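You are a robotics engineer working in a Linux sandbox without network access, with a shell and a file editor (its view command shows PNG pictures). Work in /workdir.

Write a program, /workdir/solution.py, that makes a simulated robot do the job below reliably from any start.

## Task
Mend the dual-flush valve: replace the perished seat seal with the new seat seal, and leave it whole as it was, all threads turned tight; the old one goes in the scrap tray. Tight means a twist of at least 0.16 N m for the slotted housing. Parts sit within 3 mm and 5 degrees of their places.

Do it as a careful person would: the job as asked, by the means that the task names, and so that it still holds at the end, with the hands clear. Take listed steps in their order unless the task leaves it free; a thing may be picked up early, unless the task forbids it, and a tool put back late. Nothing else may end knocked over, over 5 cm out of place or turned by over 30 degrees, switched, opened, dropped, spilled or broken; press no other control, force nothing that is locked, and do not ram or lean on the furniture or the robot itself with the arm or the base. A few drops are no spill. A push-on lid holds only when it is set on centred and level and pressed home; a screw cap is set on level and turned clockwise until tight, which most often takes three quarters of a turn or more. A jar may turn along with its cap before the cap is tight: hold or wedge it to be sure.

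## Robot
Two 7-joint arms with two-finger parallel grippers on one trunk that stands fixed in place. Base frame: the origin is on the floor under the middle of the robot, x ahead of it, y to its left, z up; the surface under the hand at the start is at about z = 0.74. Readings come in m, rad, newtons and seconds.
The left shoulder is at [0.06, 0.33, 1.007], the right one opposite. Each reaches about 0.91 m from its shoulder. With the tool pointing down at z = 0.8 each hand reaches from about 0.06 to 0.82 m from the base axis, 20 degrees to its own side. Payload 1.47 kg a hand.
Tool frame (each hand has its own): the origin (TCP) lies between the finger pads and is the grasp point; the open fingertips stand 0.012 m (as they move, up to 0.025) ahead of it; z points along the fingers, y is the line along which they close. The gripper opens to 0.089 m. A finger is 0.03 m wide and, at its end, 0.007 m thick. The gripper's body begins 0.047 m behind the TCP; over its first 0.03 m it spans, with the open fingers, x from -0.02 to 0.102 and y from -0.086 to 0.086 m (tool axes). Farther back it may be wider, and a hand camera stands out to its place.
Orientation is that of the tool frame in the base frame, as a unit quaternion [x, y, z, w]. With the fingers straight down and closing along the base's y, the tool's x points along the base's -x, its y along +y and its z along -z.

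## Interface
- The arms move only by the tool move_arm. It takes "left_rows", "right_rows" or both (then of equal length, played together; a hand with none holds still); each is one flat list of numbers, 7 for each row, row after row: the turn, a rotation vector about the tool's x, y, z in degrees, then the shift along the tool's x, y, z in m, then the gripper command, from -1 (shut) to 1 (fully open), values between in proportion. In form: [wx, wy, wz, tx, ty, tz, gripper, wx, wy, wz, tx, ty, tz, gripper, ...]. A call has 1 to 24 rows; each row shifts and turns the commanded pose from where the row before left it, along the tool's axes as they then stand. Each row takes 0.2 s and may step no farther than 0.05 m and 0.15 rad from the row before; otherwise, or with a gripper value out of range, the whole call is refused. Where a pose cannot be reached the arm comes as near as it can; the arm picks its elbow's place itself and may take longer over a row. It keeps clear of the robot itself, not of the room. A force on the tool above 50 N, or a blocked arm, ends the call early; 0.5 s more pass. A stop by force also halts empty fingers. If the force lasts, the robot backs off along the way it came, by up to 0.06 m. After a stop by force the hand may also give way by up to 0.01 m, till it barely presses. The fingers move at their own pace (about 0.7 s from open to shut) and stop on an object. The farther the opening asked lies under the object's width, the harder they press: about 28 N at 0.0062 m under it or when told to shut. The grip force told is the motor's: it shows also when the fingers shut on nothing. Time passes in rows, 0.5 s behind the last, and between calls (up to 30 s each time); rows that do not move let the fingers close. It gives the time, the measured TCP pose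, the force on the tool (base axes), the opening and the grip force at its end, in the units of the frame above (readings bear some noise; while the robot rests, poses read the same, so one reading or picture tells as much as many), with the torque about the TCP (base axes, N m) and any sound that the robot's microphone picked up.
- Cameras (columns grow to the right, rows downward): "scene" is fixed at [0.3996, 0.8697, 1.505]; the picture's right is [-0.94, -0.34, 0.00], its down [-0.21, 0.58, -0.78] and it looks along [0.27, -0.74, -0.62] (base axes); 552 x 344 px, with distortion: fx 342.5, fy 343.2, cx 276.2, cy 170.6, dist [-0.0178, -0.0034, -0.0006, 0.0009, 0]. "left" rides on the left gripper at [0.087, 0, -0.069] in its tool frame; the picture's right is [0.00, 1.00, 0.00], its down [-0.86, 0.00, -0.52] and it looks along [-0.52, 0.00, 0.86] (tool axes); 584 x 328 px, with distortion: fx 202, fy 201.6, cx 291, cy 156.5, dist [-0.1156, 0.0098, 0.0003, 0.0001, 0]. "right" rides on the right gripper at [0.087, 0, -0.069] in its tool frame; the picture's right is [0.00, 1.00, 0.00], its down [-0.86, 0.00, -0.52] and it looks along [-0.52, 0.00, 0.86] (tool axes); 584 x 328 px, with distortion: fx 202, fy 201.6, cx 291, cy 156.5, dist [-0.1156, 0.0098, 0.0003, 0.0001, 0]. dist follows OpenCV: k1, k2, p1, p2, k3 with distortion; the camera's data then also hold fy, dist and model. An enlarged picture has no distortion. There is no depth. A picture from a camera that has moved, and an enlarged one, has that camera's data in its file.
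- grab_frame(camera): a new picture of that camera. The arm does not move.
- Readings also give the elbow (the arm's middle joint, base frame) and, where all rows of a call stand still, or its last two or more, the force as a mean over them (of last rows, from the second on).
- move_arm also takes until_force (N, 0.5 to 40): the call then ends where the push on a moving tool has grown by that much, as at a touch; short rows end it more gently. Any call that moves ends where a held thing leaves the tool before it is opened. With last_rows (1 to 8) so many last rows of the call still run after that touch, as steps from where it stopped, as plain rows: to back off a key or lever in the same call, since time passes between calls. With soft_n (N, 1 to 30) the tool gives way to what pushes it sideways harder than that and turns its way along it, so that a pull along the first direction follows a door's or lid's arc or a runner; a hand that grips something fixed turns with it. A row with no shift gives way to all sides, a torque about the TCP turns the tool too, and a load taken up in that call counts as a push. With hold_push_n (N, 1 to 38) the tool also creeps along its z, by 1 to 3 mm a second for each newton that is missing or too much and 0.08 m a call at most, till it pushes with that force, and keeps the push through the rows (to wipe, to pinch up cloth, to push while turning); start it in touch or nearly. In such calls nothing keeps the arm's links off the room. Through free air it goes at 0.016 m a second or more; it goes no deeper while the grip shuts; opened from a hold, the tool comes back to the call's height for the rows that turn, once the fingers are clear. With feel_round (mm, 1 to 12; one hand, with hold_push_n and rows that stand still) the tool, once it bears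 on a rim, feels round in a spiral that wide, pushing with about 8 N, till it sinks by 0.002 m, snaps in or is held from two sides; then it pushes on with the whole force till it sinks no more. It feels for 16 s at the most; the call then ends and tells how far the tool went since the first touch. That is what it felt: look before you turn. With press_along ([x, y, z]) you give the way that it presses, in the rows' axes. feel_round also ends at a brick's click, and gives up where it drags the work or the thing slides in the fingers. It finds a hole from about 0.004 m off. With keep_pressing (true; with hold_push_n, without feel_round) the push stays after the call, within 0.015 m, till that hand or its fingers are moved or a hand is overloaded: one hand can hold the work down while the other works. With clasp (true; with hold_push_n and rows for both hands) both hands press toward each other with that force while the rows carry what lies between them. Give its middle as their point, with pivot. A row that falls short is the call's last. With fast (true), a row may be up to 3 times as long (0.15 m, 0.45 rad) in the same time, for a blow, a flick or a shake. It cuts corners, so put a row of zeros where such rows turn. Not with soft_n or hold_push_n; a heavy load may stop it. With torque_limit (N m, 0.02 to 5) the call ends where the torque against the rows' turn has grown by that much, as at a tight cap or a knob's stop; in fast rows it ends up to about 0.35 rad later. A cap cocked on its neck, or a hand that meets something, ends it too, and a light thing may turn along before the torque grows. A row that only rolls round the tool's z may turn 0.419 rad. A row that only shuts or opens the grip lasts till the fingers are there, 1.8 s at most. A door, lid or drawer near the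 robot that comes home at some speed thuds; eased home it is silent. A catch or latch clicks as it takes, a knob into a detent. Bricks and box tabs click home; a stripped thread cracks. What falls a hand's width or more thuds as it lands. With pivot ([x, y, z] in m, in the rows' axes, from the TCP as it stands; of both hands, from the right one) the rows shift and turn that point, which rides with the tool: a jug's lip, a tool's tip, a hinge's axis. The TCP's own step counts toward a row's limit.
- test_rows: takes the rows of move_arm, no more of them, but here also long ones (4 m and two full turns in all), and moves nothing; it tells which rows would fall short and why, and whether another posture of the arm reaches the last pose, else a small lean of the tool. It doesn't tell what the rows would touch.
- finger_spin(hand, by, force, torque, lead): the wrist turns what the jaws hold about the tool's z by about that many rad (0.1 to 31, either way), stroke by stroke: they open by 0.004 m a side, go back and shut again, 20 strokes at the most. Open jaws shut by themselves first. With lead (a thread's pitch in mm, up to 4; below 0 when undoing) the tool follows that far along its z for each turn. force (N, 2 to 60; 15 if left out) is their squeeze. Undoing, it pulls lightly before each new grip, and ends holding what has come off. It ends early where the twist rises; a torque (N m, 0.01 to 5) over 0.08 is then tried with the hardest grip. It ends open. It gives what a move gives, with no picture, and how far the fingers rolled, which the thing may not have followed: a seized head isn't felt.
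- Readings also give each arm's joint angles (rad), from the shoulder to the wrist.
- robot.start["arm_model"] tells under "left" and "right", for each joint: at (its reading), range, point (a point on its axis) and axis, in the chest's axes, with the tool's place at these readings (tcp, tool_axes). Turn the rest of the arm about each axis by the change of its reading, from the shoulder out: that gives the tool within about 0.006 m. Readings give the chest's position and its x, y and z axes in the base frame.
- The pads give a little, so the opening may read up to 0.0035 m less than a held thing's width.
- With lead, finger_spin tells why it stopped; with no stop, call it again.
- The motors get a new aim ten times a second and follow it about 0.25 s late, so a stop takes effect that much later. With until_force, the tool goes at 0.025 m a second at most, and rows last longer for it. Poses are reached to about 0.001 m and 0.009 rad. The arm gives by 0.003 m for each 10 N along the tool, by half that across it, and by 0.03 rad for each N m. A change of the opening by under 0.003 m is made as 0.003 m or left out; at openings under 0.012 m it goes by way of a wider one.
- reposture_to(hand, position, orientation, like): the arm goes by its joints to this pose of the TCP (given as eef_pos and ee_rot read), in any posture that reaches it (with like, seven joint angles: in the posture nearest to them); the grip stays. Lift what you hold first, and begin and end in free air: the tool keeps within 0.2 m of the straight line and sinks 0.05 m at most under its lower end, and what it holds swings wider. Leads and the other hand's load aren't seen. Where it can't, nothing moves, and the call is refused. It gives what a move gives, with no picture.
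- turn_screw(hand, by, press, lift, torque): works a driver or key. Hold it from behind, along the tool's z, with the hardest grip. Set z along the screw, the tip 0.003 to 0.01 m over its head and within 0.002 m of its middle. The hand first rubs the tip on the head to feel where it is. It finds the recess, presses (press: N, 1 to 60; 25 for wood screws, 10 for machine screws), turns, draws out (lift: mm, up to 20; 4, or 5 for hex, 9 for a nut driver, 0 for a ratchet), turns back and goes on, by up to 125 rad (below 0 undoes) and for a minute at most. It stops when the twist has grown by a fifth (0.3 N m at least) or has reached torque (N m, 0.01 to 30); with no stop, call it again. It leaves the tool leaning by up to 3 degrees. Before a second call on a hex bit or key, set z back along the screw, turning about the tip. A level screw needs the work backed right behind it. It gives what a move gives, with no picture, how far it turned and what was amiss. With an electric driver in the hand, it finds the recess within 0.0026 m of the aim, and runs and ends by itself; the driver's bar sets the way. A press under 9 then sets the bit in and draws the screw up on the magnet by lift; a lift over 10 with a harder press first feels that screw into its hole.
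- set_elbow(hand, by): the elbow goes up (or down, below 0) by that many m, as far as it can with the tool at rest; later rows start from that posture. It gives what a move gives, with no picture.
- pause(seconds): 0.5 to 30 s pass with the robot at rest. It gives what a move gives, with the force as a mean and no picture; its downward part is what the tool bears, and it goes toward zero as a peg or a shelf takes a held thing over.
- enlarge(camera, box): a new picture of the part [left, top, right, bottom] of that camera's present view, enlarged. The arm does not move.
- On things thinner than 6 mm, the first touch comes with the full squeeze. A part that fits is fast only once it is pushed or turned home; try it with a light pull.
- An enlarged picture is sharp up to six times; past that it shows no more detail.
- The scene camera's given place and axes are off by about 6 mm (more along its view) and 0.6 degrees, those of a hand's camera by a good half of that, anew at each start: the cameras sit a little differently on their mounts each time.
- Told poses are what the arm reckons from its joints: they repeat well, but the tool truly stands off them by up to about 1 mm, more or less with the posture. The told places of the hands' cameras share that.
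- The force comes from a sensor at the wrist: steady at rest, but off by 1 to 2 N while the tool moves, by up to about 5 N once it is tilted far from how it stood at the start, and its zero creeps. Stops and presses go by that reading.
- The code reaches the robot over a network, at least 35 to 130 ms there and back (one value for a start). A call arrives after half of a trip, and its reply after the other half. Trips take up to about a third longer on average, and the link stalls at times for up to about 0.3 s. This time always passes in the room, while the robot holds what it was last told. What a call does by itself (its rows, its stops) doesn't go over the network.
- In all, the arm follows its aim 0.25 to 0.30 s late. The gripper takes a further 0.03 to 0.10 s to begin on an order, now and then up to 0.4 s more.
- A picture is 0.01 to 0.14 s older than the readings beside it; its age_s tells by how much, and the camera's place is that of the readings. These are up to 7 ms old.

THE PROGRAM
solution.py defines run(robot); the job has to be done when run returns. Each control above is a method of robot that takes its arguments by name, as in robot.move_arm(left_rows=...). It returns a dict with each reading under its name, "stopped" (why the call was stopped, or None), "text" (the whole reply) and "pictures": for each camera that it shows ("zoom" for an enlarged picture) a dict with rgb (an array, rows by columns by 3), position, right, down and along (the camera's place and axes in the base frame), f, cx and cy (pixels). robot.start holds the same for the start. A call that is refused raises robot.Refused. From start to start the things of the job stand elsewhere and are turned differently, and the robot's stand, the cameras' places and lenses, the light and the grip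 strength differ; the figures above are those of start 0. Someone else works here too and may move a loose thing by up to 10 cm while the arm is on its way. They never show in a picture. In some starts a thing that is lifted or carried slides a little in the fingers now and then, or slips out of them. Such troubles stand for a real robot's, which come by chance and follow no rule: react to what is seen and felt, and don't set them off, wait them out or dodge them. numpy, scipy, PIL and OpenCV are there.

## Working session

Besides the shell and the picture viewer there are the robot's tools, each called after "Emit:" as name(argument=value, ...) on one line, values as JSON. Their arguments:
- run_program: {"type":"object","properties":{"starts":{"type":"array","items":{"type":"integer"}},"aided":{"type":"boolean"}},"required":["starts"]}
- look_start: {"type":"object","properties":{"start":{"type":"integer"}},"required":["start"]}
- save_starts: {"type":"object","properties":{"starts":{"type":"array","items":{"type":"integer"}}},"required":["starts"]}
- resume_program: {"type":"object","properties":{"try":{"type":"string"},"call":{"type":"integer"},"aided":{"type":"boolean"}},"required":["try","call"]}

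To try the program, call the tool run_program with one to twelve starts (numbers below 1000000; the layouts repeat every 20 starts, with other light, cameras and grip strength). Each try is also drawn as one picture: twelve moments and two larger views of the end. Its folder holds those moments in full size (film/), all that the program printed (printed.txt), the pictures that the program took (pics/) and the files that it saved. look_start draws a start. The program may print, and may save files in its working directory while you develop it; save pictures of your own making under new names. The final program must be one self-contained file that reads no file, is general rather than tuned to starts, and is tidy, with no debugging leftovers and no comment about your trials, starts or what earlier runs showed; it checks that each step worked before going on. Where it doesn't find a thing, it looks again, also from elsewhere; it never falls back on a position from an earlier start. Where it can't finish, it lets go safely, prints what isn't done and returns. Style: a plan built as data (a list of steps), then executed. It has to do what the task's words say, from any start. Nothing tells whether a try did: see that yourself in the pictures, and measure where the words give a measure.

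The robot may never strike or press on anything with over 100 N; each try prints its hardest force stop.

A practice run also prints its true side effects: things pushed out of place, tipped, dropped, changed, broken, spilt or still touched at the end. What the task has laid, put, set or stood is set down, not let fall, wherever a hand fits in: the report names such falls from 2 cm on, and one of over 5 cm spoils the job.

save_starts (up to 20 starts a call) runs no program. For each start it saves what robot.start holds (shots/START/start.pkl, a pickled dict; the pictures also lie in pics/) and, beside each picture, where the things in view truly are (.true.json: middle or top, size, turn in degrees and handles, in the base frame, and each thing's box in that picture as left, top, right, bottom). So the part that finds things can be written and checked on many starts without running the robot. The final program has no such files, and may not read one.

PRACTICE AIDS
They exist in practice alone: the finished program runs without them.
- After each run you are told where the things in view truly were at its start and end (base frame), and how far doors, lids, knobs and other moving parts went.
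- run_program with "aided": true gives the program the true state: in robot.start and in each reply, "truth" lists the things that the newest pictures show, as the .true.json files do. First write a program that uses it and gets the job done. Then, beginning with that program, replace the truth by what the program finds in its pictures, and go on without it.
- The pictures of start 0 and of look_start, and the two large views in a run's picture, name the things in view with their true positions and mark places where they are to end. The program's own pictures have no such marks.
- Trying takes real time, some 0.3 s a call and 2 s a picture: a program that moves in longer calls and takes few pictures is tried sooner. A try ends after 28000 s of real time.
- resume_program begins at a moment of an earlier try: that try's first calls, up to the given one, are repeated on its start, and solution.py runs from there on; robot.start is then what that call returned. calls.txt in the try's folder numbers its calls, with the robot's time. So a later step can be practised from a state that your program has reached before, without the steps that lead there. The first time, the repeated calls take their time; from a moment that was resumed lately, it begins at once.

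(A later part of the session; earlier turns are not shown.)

```bash
cd /workdir && cat dev/mk.sh && wc -l dev/p1.py dev/p2.py && cat dev/p1.py
```

```text
cd /workdir; cat dev/p1.py dev/p2.py > dev/main.py; if [ "$1" = final ]; then cp dev/main.py solution.py; else cat dev/main.py dev/wrap.py > solution.py; fi; python3 -m py_compile solution.py && echo ok
  487 dev/p1.py
 1161 dev/p2.py
 1648 total
"""Mend a dual-flush valve: strip it, swap its seat seal and build it up again.

Every loose part is a ring or a cup on the valve's upright tube. The hand carries each one leaning
forward and pinched near the fingers' lowest corner, so that the gripper's body passes the tube
and its camera sees the part side on. Parts are found by colour and then measured by laying their
outlines on the edges of the picture. Only the housing's thread is worked from above.
"""
import functools
import math
from dataclasses import dataclass, field

import cv2
import numpy as np
from scipy.ndimage import gaussian_filter1d
from scipy.spatial.transform import Rotation

# ---------------------------------------------------------------- geometry

UP = np.array([0.0, 0.0, 1.0])
UPSIDE_DOWN = np.diag([-1.0, 1.0, -1.0])


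def unit(v):
    return v / np.maximum(np.linalg.norm(v, axis=-1, keepdims=True), 1e-12)


def spin(rotvec):
    return Rotation.from_rotvec(rotvec).as_matrix()


def ramp(x, zero, one):
    return np.clip((x - zero) / (one - zero), 0.0, 1.0)


def apart(a, b):
    """The distance between places, heights left aside."""
    return np.linalg.norm((np.asarray(a) - b)[..., :2], axis=-1)


def at_height(points, z):
    moved = np.array(points, float)
    moved[..., 2] = z
    return moved


def turned(yaw):
    """A turn about the vertical (degrees), or one for each of several angles."""
    return spin(np.multiply.outer(np.radians(yaw), UP))


def tool_axes(yaw, lean):
    """The fingers point down, leaning forward by lean towards the heading yaw (degrees)."""
    return turned(yaw) @ spin([0, -math.radians(lean), 0]) @ UPSIDE_DOWN


def level_axes(axes):
    """Ahead, sideways and up, for a tool whose fingers close level."""
    side = unit(axes[:, 1] * [1, 1, 0])
    return np.column_stack([np.cross(side, UP), side, UP])


def lattice(*spans):
    """All combinations of the (first, last, step) spans, one to a row."""
    ticks = [np.arange(first, last + step / 2, step) for first, last, step in spans]
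    return np.stack(np.meshgrid(*ticks, indexing="ij"), -1).reshape(-1, len(spans))


@dataclass
class Fix:
    """Where a thing is: its origin, its axes, and the share of its edges that a picture bears out."""
    base: np.ndarray
    axes: np.ndarray = field(default_factory=lambda: np.eye(3))
    quality: float = 0.0
    points: int = 0         # on those edges

    @property
    def axis(self):
        return self.axes[:, 2]

    @property
    def tilt(self):
        return math.degrees(math.acos(np.clip(self.axis[2], -1, 1)))

    @property
    def on_end(self):
        return abs(self.axis[2]) > 0.96


def best_of(fixes, least):
    """The best of the fixes that are better than least; None if there is none."""
    return max((fix for fix in fixes if fix and fix.quality > least), key=lambda fix: fix.quality, default=None)


@dataclass(frozen=True)
class Shape:
    """Coaxial drums (radius, bottom, top, rounding below, rounding above).

    A rounding of None marks an end that runs on into something else and so has no edge.
    Given the radii of the bores at both ends, it shows the edges within its outline too."""
    drums: tuple
    bores: tuple = ()

    @property
    def radius(self):
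        return max(drum[0] for drum in self.drums)

    @property
    def height(self):
        return max(drum[2] for drum in self.drums)

    def middle(self, fix):
        return fix.base + self.height / 2 * fix.axis

    def sole(self, axis):
        """How far its lowest point lies under its middle when its axis points this way."""
        across = math.sqrt(max(0.0, 1 - axis[2] ** 2))
        return max(drum[0] * across + (self.height / 2 - level) * axis[2] for drum in self.drums for level in drum[1:3])

    def footing(self, fix):
        """The point under its middle, at the height of its lowest point."""
        return self.middle(fix) - self.sole(fix.axis) * UP

    def resting(self, footing, axes):
        """Its base when it rests on this footing."""
        return footing + self.sole(axes[:, 2]) * UP - self.height / 2 * axes[:, 2]

    def edges(self, base, axes, eye, count=14):
        """Points on the outline seen from eye, their tangents, their outward sides, which are in sight."""
        axis, base = axes[:, 2], np.asarray(base, float)[..., None, :]
        height = np.sum((eye - base) * axis, -1, keepdims=True)
        across = eye - base - height * axis
        span = np.maximum(np.linalg.norm(across, axis=-1, keepdims=True), 1e-9)
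        near, side = across / span, np.cross(axis, across / span)
        steps = ((np.arange(count) + 0.5) / count)[:, None]
        found = []

        def radial(angle):
            return np.cos(angle) * near + np.sin(angle) * side

        def add(points, tangents, outward, swell=0.0):
            normals = unit(np.cross(tangents, points - eye))
            normals *= np.where(np.sum(normals * outward, -1, keepdims=True) < 0, -1, 1)
            found.append((points + swell * normals, tangents + 0 * points, normals))

        for radius, low, high, soft_low, soft_high in self.drums:
            limb = np.arccos(np.minimum(radius / span, 1.0))
            near_arc, far_arc = (2 * steps - 1) * limb, limb + steps * 2 * (np.pi - limb)
            for level, soft, sign in ((low, soft_low, -1), (high, soft_high, 1)):
                if soft is not None:
                    facing = (height - level) * sign / span
                    out = radial(np.where(facing > 0, far_arc, near_arc))
                    add(base + (radius - soft) * out + (level - sign * soft) * axis,
                        np.cross(axis, out), out + sign * axis, soft)
                    if self.bores and soft < 0.001 and np.all(facing > 0.2):
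                        out = radial(near_arc)
                        rim = base + (radius - soft / 2) * out + (level - sign * soft / 2) * axis
                        add(rim, np.cross(axis, out), out)
            if high - low > 0.002:
                levels = np.linspace(low + (soft_low or 0), high - (soft_high or 0),
                                     2 + min(count, int((high - low) * count / 0.04)))
                for out in (radial(limb), radial(-limb)):
                    add(base + radius * out + (levels[1:, None] + levels[:-1, None]) / 2 * axis, axis, out)
        for bore, level, sign in zip(self.bores, (0.0, self.height), (-1, 1)):
            if bore and np.all((height - level) * sign > 0.2 * span):
                out = radial(np.concatenate([steps, steps + 1]) * np.pi)
                add(base + bore * out + level * axis, np.cross(axis, out), -out)
        points, tangents, normals = (np.concatenate(group, -2) for group in zip(*found))
        return points, tangents, normals, ~self.hides(points + 0.0005 * normals - base, axis, eye - base)

    def hides(self, points, axis, eye):
        """Which of the points one of the drums hides from eye."""
        hidden = np.zeros(points.shape[:-1], bool)
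        if len(self.drums) == 1:
            return hidden
        rays = eye - points
        rise, level = rays @ axis + 1e-12, points @ axis
        flat_points, flat_rays = points - level[..., None] * axis, rays - rise[..., None] * axis
        closest = -np.sum(flat_points * flat_rays, -1) / np.sum(flat_rays ** 2, -1)
        for radius, low, high, soft_low, soft_high in self.drums:
            soft = 0.3 * max(soft_low or 0, soft_high or 0)
            ends = (np.array([low + soft, high - soft]) - level[..., None]) / rise[..., None]
            enter, leave = np.maximum(ends.min(-1), 0), ends.max(-1)
            within = flat_points + np.clip(closest, enter, leave)[..., None] * flat_rays
            hidden |= (leave > enter) & (np.linalg.norm(within, axis=-1) < radius - soft)
        return hidden


@dataclass(frozen=True)
class Squashed:
    """A rubber shape pressed to a share of its width along its y."""
    shape: Shape
    share: float

    def edges(self, base, axes, eye, count=14):
        stretch = axes @ np.diag([self.share ** -0.5, self.share, 1]) @ axes.T
        origin, undo = np.asarray(base)[..., None, :], np.linalg.inv(stretch)
        points, tangents, normals, seen = self.shape.edges(base, axes, origin + (eye - origin) @ undo, count)
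        return origin + (points - origin) @ stretch, unit(tangents @ stretch), unit(normals @ undo), seen


class OpenFingers:
    """The straight edges of the wide open fingers as their own camera sees them, in the tool's axes."""
    # Each edge of the finger on the +y side: its two ends and its outward side, in mm.
    LINES = np.array([[[14.5, 52.6, 9.0], [14.5, 52.6, -3.5], [0, 1, 0]],
                      [[14.5, 53.4, -7.0], [14.5, 53.4, -16.0], [0, 1, 0]],
                      [[14.5, 47.2, 10.7], [14.5, 50.7, 10.7], [0, 0, 1]],
                      [[10.0, 44.75, 10.8], [-10.0, 44.75, 10.8], [0, -1, 0]],
                      [[-14.5, 44.4, 6.0], [-14.5, 44.4, -22.0], [0, -1, 0]]]) / 1000

    def edges(self, base, axes, eye, count=10):
        lines = np.concatenate([self.LINES, self.LINES * [1, -1, 1]]) @ axes.T
        first, last, outward = np.repeat(lines, count, 0).transpose(1, 0, 2)
        steps = np.tile(np.linspace(0, 1, count), len(lines))[:, None]
        points = np.asarray(base)[..., None, :] + first + steps * (last - first)
        normals = unit(np.cross(last - first, points - eye))
        normals *= np.where(np.sum(normals * outward, -1, keepdims=True) < 0, -1, 1)
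        return points, unit(last - first) + 0 * points, normals, np.ones(points.shape[:-1], bool)


# ---------------------------------------------------------------- pictures

GAMMA = 2.2
# Each colour: its hue's middle and half width (degrees), its least and most saturation.
COLOURS = {"blue": (217, 20, 0.40, 2.0), "yellow": (48, 14, 0.45, 2.0), "green": (132, 25, 0.34, 2.0),
           "red": (2, 11, 0.42, 2.0), "orange": (16, 9, 0.45, 2.0), "brown": (32, 22, 0.22, 0.66)}


def sample(image, uv):
    """The image's values at an array of pixel places."""
    flat = uv.reshape(-1, 2).astype(np.float32)
    padded = np.resize(flat, (len(flat) // 1024 + 1, 1024, 2))
    values = cv2.remap(image, padded, None, cv2.INTER_LINEAR, borderMode=cv2.BORDER_REPLICATE)
    return values.reshape(-1, *image.shape[2:])[:len(flat)].reshape(uv.shape[:-1] + image.shape[2:])


class View:
    """A picture, with the place and the axes (right, down, along) of its camera."""

    def __init__(self, picture, eye=None, axes=None):
        self.picture, self.rgb = picture, picture["rgb"].astype(np.float32)
        self.eye = np.array(picture["position"]) if eye is None else eye
        self.axes = np.column_stack([picture[k] for k in ("right", "down", "along")]) if axes is None else axes
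        self.focal = np.array([picture["f"], picture.get("fy", picture["f"])])
        self.middle = np.array([picture["cx"], picture["cy"]])
        self.lens = picture.get("dist", np.zeros(5))
        self.size = np.array(self.rgb.shape[1::-1])
        self.grain = max(1.0, picture["f"] / 260)  # pixels to the finest step worth looking at
        self.smooth = cv2.GaussianBlur(self.rgb, (0, 0), 0.6 * self.grain)
        self.tint = functools.lru_cache(self.tint)

    def project(self, points):
        local = (np.asarray(points) - self.eye) @ self.axes
        x, y = np.moveaxis(local[..., :2] / np.maximum(local[..., 2:], 1e-3), -1, 0)
        k1, k2, p1, p2, k3 = self.lens
        r2 = np.minimum(x * x + y * y, 6.0)
        k = 1 + r2 * (k1 + r2 * (k2 + r2 * k3))
        bent = [x * k + 2 * p1 * x * y + p2 * (r2 + 2 * x * x), y * k + 2 * p2 * x * y + p1 * (r2 + 2 * y * y)]
        return np.stack(bent, -1) * self.focal + self.middle

    def shows(self, uv, margin=2):
        return np.all((uv >= margin) & (uv <= self.size - 1 - margin), axis=-1)

    def tint(self, colour):
        """How well each pixel suits a colour, from 0 to 1."""
        hue, saturation, value = np.moveaxis(cv2.cvtColor(self.smooth / 255, cv2.COLOR_RGB2HSV), -1, 0)
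        if colour in ("grey", "table"):
            red, green, blue = np.moveaxis(np.log(self.smooth + 3), -1, 0)
            greenness = green - (red + blue) / 2
            bare = (greenness > 0.1) & (saturation < 0.33) & (value > 0.18)
            usual = float(np.median(greenness[bare])) if bare.mean() > 0.05 else 0.16
            likeness = (ramp(greenness, usual - 0.035, usual - 0.085) * ramp(greenness, -0.12, -0.06)
                        if colour == "grey" else ramp(np.abs(greenness - usual), 0.09, 0.06))
            return likeness * ramp(saturation, 0.38, 0.3) * ramp(value, 0.12, 0.2)
        middle, width, least, most = COLOURS[colour]
        return (ramp(np.abs((hue - middle + 180) % 360 - 180), width + 3, width - 3) * ramp(value, 0.02, 0.06)
                * ramp(saturation, least - 0.08, least + 0.08) * ramp(saturation, most + 0.05, most - 0.05))


def match(view, shape, colour, bases, axes=np.eye(3), slack=0.002):
    """The one of the bases at which the shape stands out best, by colour or else by plain contrast."""
    image, scores = view.tint(colour) if colour else view.smooth, []

    def change(points, way):
        return sample(image, view.project(points - slack * way)) - sample(image, view.project(points + slack * way))

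    for some in np.array_split(bases, len(bases) // 1500 + 1):
        points, tangents, normals, seen = shape.edges(some, axes, view.eye, 8)
        step = change(points, normals)
        if not colour:
            step = ramp(np.linalg.norm(step, axis=-1) - np.linalg.norm(change(points, tangents), axis=-1), 4, 30)
        counted = seen & view.shows(view.project(points + slack * normals))
        scores.append(np.sum(step * counted, -1) / np.maximum(counted.sum(-1), 0.7 * seen.sum(-1) + 1e-6))
    scores = np.concatenate(scores)
    close = (scores > scores.max() - 0.03) & (np.linalg.norm(bases - bases[scores.argmax()], axis=1) < 4 * slack)
    return Fix(bases[close].mean(0), axes, float(scores.max()))


def feel_edges(view, points, tangents, reach):
    """For each model point: its pixel, its normal, how far along that the picture's edge lies, its weight."""
    uv = view.project(points)
    along = unit(view.project(points + 1e-4 * tangents) - uv)
    out = along[:, ::-1] * [1, -1]
    steps = np.arange(-int(2 * reach + 8), int(2 * reach + 8) + 1) * 0.5
    grid = steps[None, :, None, None] * out[:, None, None] + np.array([[-1], [0], [1]]) * along[:, None, None]
    profile = sample(view.rgb, uv[:, None, None] + view.grain * grid).mean(2)
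    # An edge is chosen as the eye would see it, but placed in linear light, where blur doesn't shift it.
    strength, sharp = (2 * np.linalg.norm(gaussian_filter1d(values, 1.4, axis=1, order=1), axis=-1)
                       for values in (profile, (profile / 255) ** GAMMA))
    peaks = (strength >= np.roll(strength, 1, 1)) & (strength > np.roll(strength, -1, 1)) & (np.abs(steps) <= reach)
    merit = peaks * np.sqrt(strength) * np.exp(-0.5 * (steps / (0.6 * reach)) ** 2)
    each, best = np.arange(len(uv)), np.clip(merit.argmax(1), 2, len(steps) - 3)
    weight = ramp(strength[each, best], 1.5, 6.0) * (merit.max(1) > 0)
    best += np.argmax([sharp[each, best + k] for k in (-1, 0, 1)], 0) - 1
    before, peak, after = (sharp[each, best + k] for k in (-1, 0, 1))
    fine = np.clip(0.5 * (before - after) / np.minimum(before - 2 * peak + after, -1e-9), -0.7, 0.7)
    return uv, out, steps[best] + 0.5 * fine, weight


def fit(view, shape, guess, shifts, turns=(0, 0, 0), prior=None):
    """Shift and turn a shape until its edges lie on those of the picture.

    shifts (m) and turns (degrees) tell how far it may lie from the prior, along the prior's axes."""
    prior = prior or guess
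    spread = np.maximum(np.r_[shifts, np.radians(turns)], 1e-7)
    frame, base, axes = prior.axes, guess.base, guess.axes
    for reach in (4, 3, 2.5, 2, 1.5, 1.5):
        points, tangents, _, seen = shape.edges(base, axes, view.eye)
        seen &= view.shows(view.project(points), 3 * view.grain)
        if seen.sum() < 10:
            return Fix(base, axes)
        points = points[seen]
        uv, out, miss, weight = feel_edges(view, points, tangents[seen], reach)
        moves = list(frame.T) + [np.cross(turn, points - base) for turn in frame.T]
        slope = np.stack([np.sum((view.project(points + 1e-5 * move) - uv) * out, -1) for move in moves], -1)
        slope *= spread / (1e-5 * view.grain)
        twist = Rotation.from_matrix(axes @ frame.T).as_rotvec()
        off, step = np.r_[(base - prior.base) @ frame, twist @ frame] / spread, np.zeros(6)
        for width in np.array([0.7, 0.45, 0.3, 0.25]) * reach:
            trust = weight / (1 + ((miss - slope @ step) / width) ** 2) ** 2
            step = np.linalg.solve(slope.T @ (slope * trust[:, None]) + np.eye(6), slope.T @ (trust * miss) - off)
        base, axes = base + frame @ (step * spread)[:3], spin(frame @ (step * spread)[3:]) @ axes
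    lengths = np.sort(np.linalg.norm(uv[:, None] - uv, axis=-1), axis=1)[:, 1:3].mean(1)
    quality = np.average(weight * (np.abs(miss - slope @ step) < 0.8), weights=lengths)
    return Fix(base, axes, float(quality), len(points))


def best_fit(view, shape, guess, shifts, turns=(0, 0, 0), prior=None):
    """The best of several fits begun a little apart, since a highlight can draw one astray."""
    nudges = np.array([[0, 0, 0], [0, 0, 0.002], [0, 0, -0.002], [0.003, 0, 0], [-0.003, 0, 0]])
    fits = [fit(view, shape, Fix(guess.base + guess.axes @ nudge, guess.axes), shifts, turns, prior or guess)
            for nudge in nudges]
    return max(fits, key=lambda found: found.quality - 0.03 * (found is not fits[0]))


# ---------------------------------------------------------------- the valve's parts

@dataclass(frozen=True)
class Part:
    name: str
    colour: str
    shape: Shape
    seat: float            # the height of its bottom on the valve, from the tube's top
    width: float           # where it is pinched
    pinch: float           # the height of the fingers' lowest corner over its bottom
    bores: tuple           # the radii of its openings below and on top
    grip: float = 0.0      # the opening asked for to hold it; the fingers shut fully on all but rubber
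    rights: float = 16     # the tilt (degrees) from which it surely falls back on its bottom

    @property
    def opening(self):
        return 2 * self.shape.radius + 0.017

    @property
    def grey(self):
        return self.colour == "grey"

    @property
    def rubber(self):
        return self.grip > 0

    @property
    def one_way(self):
        """Whether its ends differ, so that it can be upside down."""
        return len(self.shape.drums) > 1 or self.bores[0] != self.bores[1]

    @property
    def ends(self):
        """Its axes on either end, as far as they differ."""
        return [np.eye(3), UPSIDE_DOWN] if self.one_way else [np.eye(3)]

    def tilted(self, tilts, step):
        """Its axes at these tilts, pointing every way, as far as they differ (degrees)."""
        return [turned(yaw) @ spin([0, math.radians(tilt), 0]) for tilt in tilts for yaw in range(0, 360, step)
                if self.one_way or (tilt, yaw) < (90, 180)]

    @property
    def bored(self):
        return Shape(self.shape.drums, self.bores)

    def flipped(self, fix):
        """The pose with its ends changed over."""
        return Fix(fix.base + self.shape.height * fix.axis, fix.axes @ UPSIDE_DOWN, fix.quality)

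    def leans(self, fix):
        """Whether it is tipped off its end or its side by enough to matter."""
        return abs((fix.tilt + 45) % 90 - 45) > min(10, 0.4 / self.shape.height)


def drum(radius, height, rounding=0.0005):
    return Shape(((radius, 0.0, height, 0.0005, rounding),))


CAP = Part("top cap", "blue", drum(0.0155, 0.022, 0.003), -0.016, 0.031, 0.002, (0.0117, 0.0))
COLLAR = Part("stop collar", "yellow", drum(0.019, 0.018), -0.054, 0.038, 0.0015, (0.012, 0.012))
HOUSING = Part("slotted housing", "grey", Shape(((0.029, 0.034, 0.12, None, 0.0055), (0.0296, 0.0, 0.018, 0.0, None))),
               -0.169, 0.058, 0.078, (0.026, 0.0125))
RING = Part("ballast ring", "grey", drum(0.018, 0.012), -0.094, 0.036, 0.0015, (0.0125, 0.0125))
FLOAT = Part("half-flush float", "green", drum(0.0225, 0.04), -0.134, 0.045, 0.008, (0.012, 0.012))
DISC = Part("lift disc", "red", Shape(((0.023, 0.0, 0.006, 0.0005, 0.0005), (0.016, 0.006, 0.016, None, 0.0005))),
            -0.150, 0.032, 0.0075, (0.012, 0.012), rights=71)
OLD_SEAL = Part("perished seat seal", "brown", drum(0.024, 0.008), -0.158, 0.048, -0.006, (0.015, 0.015), 0.027)
NEW_SEAL = Part("new seat seal", "orange", drum(0.024, 0.008), -0.158, 0.048, -0.006, (0.015, 0.015), 0.034)

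TUBE = Shape(((0.011, -0.03, 0.0, None, 0.0005),))
TUBE_MOUTH = Shape(TUBE.drums, (0.0, 0.009))
VALVE_HEAD = Shape(((0.0155, -0.016, 0.006, 0.0005, 0.003), (0.011, -0.036, -0.016, None, None),
                    (0.019, -0.054, -0.036, 0.0005, 0.0005)))
RING_FACE = Shape(((0.018, 0.0115, 0.012, 0.0, 0.0),), (0.0, 0.0125))   # its sides only mirror their surroundings
TRAY = drum(0.07, 0.035, 0.003)

TABLE = 0.74
TUBE_HEIGHT = 0.239     # of its top over the table
PLATE = 0.018           # of the stand's plate
PEDESTAL = 0.016        # of the new seal's bottom
THREAD_PITCH = 0.0025
THREAD_TURN = 735       # degrees from tight to free
STROKE = 245            # degrees that the wrist turns the housing in one grip
TIGHT = 0.27            # N m


# ---------------------------------------------------------------- making out a lying part

def guess_at(view, part, footings, axes, slack):
    """The one of the footings on which a part with these axes stands out best."""
    shape, bases = part.shape, part.shape.resting(footings, axes)
    if len(bases) > 2000:
        radius, _, top = shape.drums[0][:3]
        probes = [axes @ [0, radius - 0.004, top - 0.002], shape.height / 2 * axes[:, 2] + (radius - 0.003) * UP]
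        spots = view.project(bases[:, None] + probes)
        liking = np.max(sample(view.tint(part.colour), spots) * view.shows(spots), -1)
        bases = bases[np.argsort(-liking)[:int(np.clip(np.sum(liking > 0.3), 1, 16000))]]
    if part is RING and abs(axes[2, 2]) > 0.8:
        return match(view, RING_FACE, None, bases, axes, 0.002)
    return match(view, shape, part.colour, bases, axes, slack + 0.03 * shape.height * (abs(axes[2, 2]) < 0.99))


def guesses(view, part, footings, poses, slack):
    """A guess for each of the poses, the best first."""
    return sorted((guess_at(view, part, footings, axes, slack) for axes in poses), key=lambda fix: -fix.quality)


def best_pose(view, shape, resting, tipping, last):
    """The pose that the picture's edges bear out best, from guesses that may only turn and others that may tip too.

    One that points the same way as the last known pose has the benefit of the doubt."""
    def merit(fix):
        return fix.points * (fix.quality - 0.42) * (1.5 if fix.axis @ last.axis > 0.8 else 1.0)

    def best(starts, tips):
        fits = [best_fit(view, shape, guess, 0.006 - 0.003 * np.abs(guess.axes[2]),
                         [10, 10, 0] if tips else 8 * np.abs(guess.axes[2]))
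                for guess in starts if guess.quality > 0.35]
        return max(fits, key=merit, default=Fix(np.zeros(3)))

    rests = best(resting, False)
    leans = best(tipping, True) if rests.quality < 0.72 else rests
    return leans if not resting or leans.quality > max(rests.quality + 0.1, 0.78) else rests


def make_out(view, part, footings, last):
    """How a part lies on one of the footings; None if the view doesn't show it there."""
    ends = guesses(view, part, footings, part.ends, 0.002)
    sides = guesses(view, part, footings, part.tilted([90], 10), 0.002)
    sides = [guess for guess in sides if guess.quality > sides[0].quality - 0.1]
    aslant = guesses(view, part, footings, part.tilted([20, 40, 60, 120, 140, 160], 30), 0.002)[:4]
    found = best_pose(view, part.bored, ends + sides, aslant + sides[:2], last)
    return found if found.quality > 0.6 else None
```

```bash
cd /workdir && sed -n 1,420p dev/p2.py
```

```text
# ---------------------------------------------------------------- pinching

FULL_GAP = 0.0888
PAD = 0.015             # half a finger's width
WRIST = 0.247           # how far it lies behind the TCP
LEAN = 42               # degrees: the gripper's body clears the tube, and its camera the table
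LEAN_RANGE = (-68, 45)  # between these the hand can bring its fingertips down on the table
LEANS = (LEAN, -48, 32, 22, -30, 0)
SWING = 16              # degrees by which a hand heads outward, away from its wrist's stop
SWINGS = np.array([SWING, 8, 26, 36, 46, 58, 72, *range(90, 346, 15)])


def fingertips(gap):
    """How far the fingertips stand ahead of the TCP at this opening."""
    return float(np.interp(gap, [0.022, 0.036, 0.046, 0.058, 0.07, FULL_GAP],
                           [0.025, 0.0246, 0.0236, 0.0217, 0.019, 0.0123]))


def lowest_corner(axes, gap):
    """The height of the fingers' lowest corner over the TCP."""
    return axes[2, 2] * fingertips(gap) - abs(axes[2, 0]) * PAD


def hand_balls(gap):
    """Balls (x, y, z, radius) in the tool's axes that cover the fingers, the gripper's body and its camera."""
    tip, y = fingertips(gap), gap / 2
    half = np.array([[-0.01, y + 0.004, tip - 0.005, 0.006], [0.01, y + 0.004, tip - 0.005, 0.006],
                     [-0.009, y + 0.007, tip - 0.025, 0.008], [0.009, y + 0.007, tip - 0.025, 0.008],
                     [0.0, y + 0.012, -0.03, 0.016], [0.0, 0.055, -0.07, 0.026],
                     [0.087, 0.015, -0.076, 0.016], [0.087, 0.04, -0.076, 0.016],
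                     [0.045, 0.015, -0.09, 0.02], [0.0, 0.015, -0.1, 0.036], [-0.037, 0.0, -0.095, 0.02],
                     [0.0, 0.0, -0.17, 0.048]])
    return np.concatenate([half, half * [1, -1, 1, 1]])


def pinch_place(part, fix, axes, floor=0.0):
    """Where the TCP is when it pinches a part, the fingertips staying over the floor.

    A standing part is taken with the fingers' lowest corner. Any other is taken with the middle of the
    fingertips, short enough of its far end for the hand to stand it on that end."""
    height, tip, corner = part.shape.height, fingertips(part.width), lowest_corner(axes, part.width)
    if fix.tilt < 20:
        edge = np.clip(-axes[2, 0] / math.sin(math.radians(LEAN)), -1, 1) * PAD
        position = at_height(fix.base - axes @ [edge, 0, tip], fix.base[2] + part.pinch - corner)
    else:
        aslant, crosswise, along = fix.axis @ axes
        depth = min(part.pinch + 0.006 * abs(along) + PAD * abs(aslant), height + 0.002)
        level = height / 2 if abs(crosswise) > 0.7 else height - depth if along > 0.3 else depth
        position = fix.base + level * fix.axis - (tip - 0.006) * axes[:, 2]
    return at_height(position, max(position[2], floor + 0.001 - corner))


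def standoff(part, fix, axes):
    """From where the hand pinches a part to where its camera sees the part whole."""
    sole = part.shape.sole(fix.axis)
    if sole > 0.035 and abs(axes[2, 0]) > 0.1:
        return 0.01 * UP - 0.055 * unit(axes[:, 2] * [1, 1, 0])
    return (0.035 + sole / 2) * UP


def landing(part, axis):
    """The lean with which to set down a part whose axis points this way in the tool, and the part's tilt then.

    It is stood upright where the hand can lean that far, and else laid on its side."""
    if abs(axis[1]) > 0.7:
        return 20.0, 90.0
    upright = math.degrees(math.atan2(-axis[0], -axis[2]))
    lean = np.clip(upright, *LEAN_RANGE)
    if abs(upright - lean) <= part.rights:
        return lean, abs(upright - lean)
    sideways = upright - math.copysign(90, upright)
    lean = np.clip(sideways, *LEAN_RANGE)
    return lean, 90 + abs(sideways - lean)


@dataclass(frozen=True)
class Block:
    """Something to keep clear of: an upright square with this half side, grown all round by the radius."""
    place: Fix
    radius: float
    top: float
    half: float = 0.0
    hollow: bool = False

    def beside(self, points):
        """How far the points lie from it, heights left aside."""
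        over = np.abs((points - self.place.base) @ self.place.axes[:, :2]) - self.half
        distance = np.linalg.norm(np.maximum(over, 0), axis=-1) + np.minimum(over.max(-1), 0)
        return (np.abs(distance) if self.hollow else distance) - self.radius


def clearance(balls, blocks):
    """The least distance between any of the balls (x, y, z, radius) and any of the blocks."""
    gaps = [np.maximum(block.beside(balls[..., :3]), balls[..., 2] - block.top) - balls[..., 3] for block in blocks]
    return np.min(gaps, axis=(0, -1))


# ---------------------------------------------------------------- the arms

SWIFT, FAST, BRISK, SLOW = 0.0499, 0.04, 0.005, 0.0025      # m a row
REACH = 0.82            # from the shoulder, for the hand leaning forward
EASY_POSTURE = [1.2, -0.5, -0.45, 1.7, -0.25, 1.9, -2.4]
IN_REACH, OTHER_POSTURE = "every row is in reach", "another posture"


class Mishap(Exception):
    """Something went wrong that another try may put right."""


class Arm:
    """One arm with its gripper and camera. Moves are reckoned from where it last reported to be."""

    def __init__(self, robot, side):
        self.robot, self.side, self.reading = robot, side, robot.start
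        self.outward = 1 if side == "left" else -1
        chest_axes = np.array(robot.start["chest axes"])
        self.shoulder = robot.start["chest position"] + robot.start["arm_model"][side]["point"][0] @ chest_axes
        self.opening = FULL_GAP
        self.frame = robot.start["pictures"][side]
        told = View(self.frame)
        self.mount = self.axes.T @ (told.eye - self.position), self.axes.T @ told.axes

    def read(self, name):
        return np.array(self.reading[f"{self.side}_{name}"])

    @property
    def position(self):
        return self.read("eef_pos")

    @property
    def axes(self):
        return Rotation.from_quat(self.read("ee_rot")).as_matrix()

    @property
    def ahead(self):
        return level_axes(self.axes)[:, 0]

    @property
    def gap(self):
        return float(self.read("finger_gap"))

    @property
    def pressing(self):
        return self.read("gripper_force") > 0.45

    @property
    def twisted(self):
        """Whether the upper arm, the wrist or the hand is turned over from the easy posture."""
        _, _, upper_roll, _, wrist_roll, wrist_bend, hand_roll = self.read("joint angles")
        return max(upper_roll, wrist_roll, hand_roll) > 1 or wrist_roll < -1 and wrist_bend < 0.1

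    def towards(self, points):
        return unit((points - self.shoulder) * [1, 1, 0])

    def facing(self, points, lean, swing=SWING):
        x, y, _ = self.towards(points).T
        return tool_axes(np.degrees(np.arctan2(y, x)) + self.outward * swing, lean)

    def strain(self, *points):
        """How hard the worst of these places is to work at, as a distance from the shoulder."""
        distances = apart(points, self.shoulder)
        return max(*distances, *(1.17 - distances))

    def effort(self, positions, axes):
        """A cost for poses: off the easy heading, at a stretch, or so flat ahead that the wrist nears the table."""
        out, side, fingers = self.towards(positions), axes[..., 1], axes[..., 2]
        swing = self.outward * np.degrees(np.arctan2(-np.sum(side * out, -1), np.cross(out, side)[..., 2]))
        stretch = np.linalg.norm(positions - WRIST * fingers - self.shoulder, axis=-1)
        flatness = np.abs(np.sum(fingers * out, -1)) * ramp(fingers[..., 2], -0.6, -0.3)
        heading = 0.0001 * np.abs(swing - SWING) + 0.005 * (swing < 5)
        return np.where(stretch < 0.71, heading + 0.3 * np.maximum(stretch - 0.63, 0) + 0.06 * flatness, np.inf)

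    def balls(self, gap, positions, axes):
        """Balls (x, y, z, radius) that cover the hand, the wrist and the forearm in these poses."""
        hand, positions = hand_balls(gap), positions[..., None, :]
        wrist = positions - WRIST * axes[..., None, :, 2]
        forearm = wrist + 0.12 * unit(self.shoulder + 0.3 * UP - wrist)
        middles = np.concatenate([positions + hand[:, :3] @ np.swapaxes(axes, -1, -2), wrist, forearm], -2)
        return np.insert(middles, 3, np.append(hand[:, 3], [0.075, 0.06]), -1)

    def rows(self, stops, pace, turn_pace=0.13):
        rows, position, axes = [], self.position, self.axes
        for goal, goal_axes in stops:
            turn = Rotation.from_matrix(axes.T @ goal_axes).as_rotvec()
            count = max(1, math.ceil(max(np.linalg.norm(goal - position) / pace, np.linalg.norm(turn) / turn_pace)))
            for _ in range(count):
                rows.append([*np.degrees(turn / count), *((goal - position) @ axes / count)])
                axes = axes @ spin(turn / count)
            position = goal
        return rows

    def packed(self, rows):
        grip = min(1.0, 2 * self.opening / FULL_GAP - 1)
        return {f"{self.side}_rows": [float(number) for row in rows for number in (*row, grip)]}

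    def verdict(self, *stops):
        return self.robot.test_rows(**self.packed(self.rows(stops, 1.0, 1.5)))["text"]

    def reaches(self, *stops):
        return IN_REACH in self.verdict(*stops)

    def play(self, rows, **limit):
        """Run the rows; True if a limit ended them, or a report of a loss while the fingers still press on rubber."""
        for first in range(0, len(rows), 24):
            self.reading = self.robot.move_arm(**self.packed(rows[first:first + 24]), **limit)
            why = self.reading["stopped"]
            if why and limit and ("as was asked" in why or "torque" in why):
                return True
            if why and "left the tool" in why and self.opening and self.pressing:
                return True
            if why or "out of reach" in self.reading["text"]:
                raise Mishap(why or "a pose was out of reach")
        return False

    def move(self, *stops, pace=FAST):
        if self.play(self.rows(stops, pace)):
            self.play(self.rows(stops[-1:], pace))

    def shift(self, step, pace=FAST):
        self.move((self.position + step, self.axes), pace=pace)

    def feel(self, step, force, pace=BRISK):
        """Shift until done or until something pushes back with this force; True if something did."""
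        return self.play(self.rows([(self.position + step, self.axes)], pace), until_force=force)

    def creep(self, goal, force=6, pace=BRISK):
        """Go to a place close to things, along a way that should be free."""
        for _ in range(2):
            if not self.feel(goal - self.position, force, pace):
                return
        raise Mishap("something is in the hand's way")

    def roll(self, degrees, pace=20, lead=0.0, **limit):
        """Turn about the tool's z, advancing by lead for each turn; True if the limit ended it."""
        count = max(1, math.ceil(abs(degrees) / pace))
        return self.play([[0, 0, degrees / count, 0, 0, lead * degrees / count / 360]] * count, **limit)

    def wait(self, seconds):
        self.reading = self.robot.pause(seconds=seconds)

    def set_opening(self, opening):
        self.opening = opening
        for _ in range(3):
            self.reading = self.robot.move_arm(**self.packed([[0.0] * 6]))
            if "left the tool" not in (self.reading["stopped"] or ""):
                break

    def reposture(self, position, axes):
        """Go to a pose by the joints, in the easiest posture; False if there is no way there."""
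        try:
            self.reading = self.robot.reposture_to(hand=self.side, position=position.tolist(), like=EASY_POSTURE,
                                                   orientation=Rotation.from_matrix(axes).as_quat().tolist())
        except self.robot.Refused:
            return False
        return True

    def view(self, picture):
        eye, axes = self.mount
        return View(picture, self.position + self.axes @ eye, self.axes @ axes)

    def look(self, at=None, radius=None):
        """A whole picture, or an enlarged one of a ball of this radius round a point."""
        if at is not None:
            whole = self.view(self.frame)
            half = whole.size / whole.size[1] * whole.focal[0] * radius / max((at - whole.eye) @ whole.axes[:, 2], 0.05)
            if half[1] < 0.45 * whole.size[1]:
                half = np.maximum(half, whole.size / 12)
                middle = np.clip(whole.project(at), half, whole.size - half)
                box = [int(round(edge)) for edge in (*(middle - half), *(middle + half))]
                return self.view(self.robot.enlarge(camera=self.side, box=box)["pictures"]["zoom"])
        return self.view(self.robot.grab_frame(camera=self.side)["pictures"][self.side])

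    def calibrate(self):
        """Learn how the camera truly sits from where it sees its own open fingers; True if it did."""
        self.set_opening(FULL_GAP)
        eye, axes = self.mount
        picture = self.look(self.position + self.axes @ [0, 0, -0.003], 0.04).picture
        view, fingers = View(picture, eye, axes), OpenFingers()
        shifts = lattice((-0.0105, 0.0105, 0.0015), (-0.0105, 0.0105, 0.0015), (-0.015, 0.015, 0.0025)) @ axes.T
        guess = match(view, fingers, None, shifts, slack=0.001)
        found = fit(view, fingers, guess, [0.005] * 3, [0.35] * 3, Fix(np.zeros(3)))
        if found.quality > 0.7:
            self.mount = found.axes.T @ (eye - found.base), found.axes.T @ axes
        return found.quality > 0.7


# ---------------------------------------------------------------- the job

class Job:
    """What is known about the bench, and the actions that the plan is made of."""

    def __init__(self, robot):
        self.robot = robot
        self.arms = [Arm(robot, side) for side in ("left", "right")]
        self.arm = self.main = self.arms[0]
        self.calibrated = set()
        self.table = TABLE
        self.tube = self.plate = self.tray = self.board = None
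        self.first_views = [View(robot.start["pictures"][camera]) for camera in ("left", "right", "scene")]
        self.on_tube = {part: part.seat for part in (CAP, COLLAR, HOUSING, RING, FLOAT, DISC, OLD_SEAL)}
        self.lying = {}         # parts off the valve: where each was last seen
        self.held = self.hold = self.held_width = None  # the part in the hand, its pose in the tool, its width there
        self.spent = []         # the tool's axes in approaches that came to nothing
        self.balked = None      # the arm that last failed to get at the part sought
        self.misses = []        # places where a close look didn't show the part sought
        self.wound = 0.0        # degrees by which the wrist is rolled over the housing
        self.screwed = THREAD_TURN      # degrees by which the housing is screwed on

    # -------- getting about

    def safe_height(self):
        """The TCP's height at which the hand and what it holds pass over everything."""
        return self.table + TUBE_HEIGHT + 0.066 + (max(self.held.pinch, 0.0) if self.held else 0.0)

    def rise(self):
        if self.arm.position[2] < self.safe_height() - 0.005:
            self.arm.move((at_height(self.arm.position, self.safe_height()), self.arm.axes), pace=SWIFT)

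    def above(self, positions):
        return at_height(positions, np.maximum(positions[..., 2], self.safe_height()))

    def arrive(self, position, axes):
        """Go over everything to above a pose, in a posture that can go down to it; False if there is none."""
        arm, stops = self.arm, [(self.above(position), axes), (position, axes)]
        self.rise()
        verdict = arm.verdict(*stops)
        if OTHER_POSTURE in verdict or IN_REACH in verdict and arm.twisted and not self.held:
            self.untwist(position, axes)
            verdict = arm.verdict(*stops)
        if IN_REACH in verdict:
            arm.move(stops[0])
        return IN_REACH in verdict

    def travel(self, position, axes):
        if not self.arrive(position, axes):
            raise Mishap("the place is out of reach")

    def untwist(self, position, axes):
        """Go by the joints to well above a place, or short of it if it is far, in the arm's easiest posture."""
        arm = self.arm

        def aloft(position, axes):
            wrist = position - WRIST * axes[:, 2]
            back = max(apart(wrist, arm.shoulder) - 0.48, 0) * arm.towards(wrist)
            return at_height(position - back, self.safe_height() + 0.06), axes

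        self.rise()
        if arm.reaches(aloft(arm.position, arm.axes)):
            arm.move(aloft(arm.position, arm.axes))
        if not arm.reposture(*aloft(position, axes)):
            self.rest(arm)
            arm.reposture(*aloft(position, axes))
        if self.held and not self.holding():
            raise Mishap(f"the {self.held.name} has left the fingers")

    def descend(self, position):
        """Go above a place and straight down to it, gently from the height of the tallest loose part on."""
        arm, gentle = self.arm, position[2] + np.clip(self.table + 0.17 - position[2], 0.02, 0.13)
        gentle = max(gentle, self.safe_height() - 0.13) if self.held else gentle
        if arm.position[2] > gentle:
            arm.move((at_height(position, arm.position[2]), arm.axes), (at_height(position, gentle), arm.axes))
        arm.creep(position, 8)

    def rest(self, arm):
        """Put an arm away at its own side, untwisting it if that can be done."""
        position = at_height(arm.shoulder + [0.3, 0.1 * arm.outward, 0], self.table + 0.43)
        poses = [(position, arm.facing(position, lean, 25)) for lean in (0, LEAN)]
        if arm.position[2] < position[2] - 0.08:
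            arm.move((at_height(arm.position, max(arm.position[2], self.safe_height())), arm.axes))
        if (arm.twisted or not arm.reaches(poses[0])) and arm.reposture(*poses[0]):
            return
        for pose in poses:
            if arm.reaches(pose):
                arm.move(pose)
                return
        raise Mishap(f"the {arm.side} arm finds no way to its side")

    def use(self, arm):
        """Work with this arm from now on."""
        if arm is not self.arm:
            self.rest(self.arm)
            self.arm = arm
        for step in ([0, 0, 0], [-0.04, 0.05, 0], [0.08, 0.0, 0.0]):
            if arm not in self.calibrated:
                arm.shift(np.array(step) * [1, -arm.outward, 1])
                if arm.calibrate():
                    self.calibrated.add(arm)
        if arm not in self.calibrated:
            raise Mishap("the camera can't make out its own fingers")

    def use_best_for(self, *points):
        """Take the main arm if it reaches these places well, else the better one for all, else for the first."""
        def strain(arm, count=None):
            return arm.strain(*points[:count]) + 0.2 * (arm is self.balked)

        best = self.main if strain(self.main) < 0.78 else min(self.arms, key=strain)
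        self.use(best if strain(best) < REACH else min(self.arms, key=lambda arm: strain(arm, 1)))

    def hover(self, point):
        """Go to where the camera looks down on a point from the safe height; False if the arm can't."""
        arm = self.arm
        out, distance = arm.towards(point), apart(point, arm.shoulder)
        position = self.above(arm.shoulder * [1, 1, 0] + out * np.clip(distance - 0.1, 0.38, 0.62))
        slope = math.degrees(math.atan2(position[2] + 0.04 - point[2], (point - position) @ out + 0.1))
        return self.arrive(position, arm.facing(point, np.clip(76 - slope, 0, LEAN), 10))

    def overlook(self, point, radius=None):
        self.hover(point)
        return self.arm.look(point if radius else None, radius)

    def lookouts(self, around):
        """Views down on one point after the other, until the whole bench has been seen."""
        points = lattice((0.26, 0.74, 0.24), (-0.6, 0.6, 0.3), (self.table, self.table, 1))
        points = points[np.argsort(apart(points, around))]
        for arm in sorted(self.arms, key=lambda arm: arm is not self.arm)[:1 if self.held else 2]:
            for point in points[np.abs(apart(points, arm.shoulder) - 0.6) < 0.26]:
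                self.use(arm)
                if self.hover(point):
                    yield arm.look()
```

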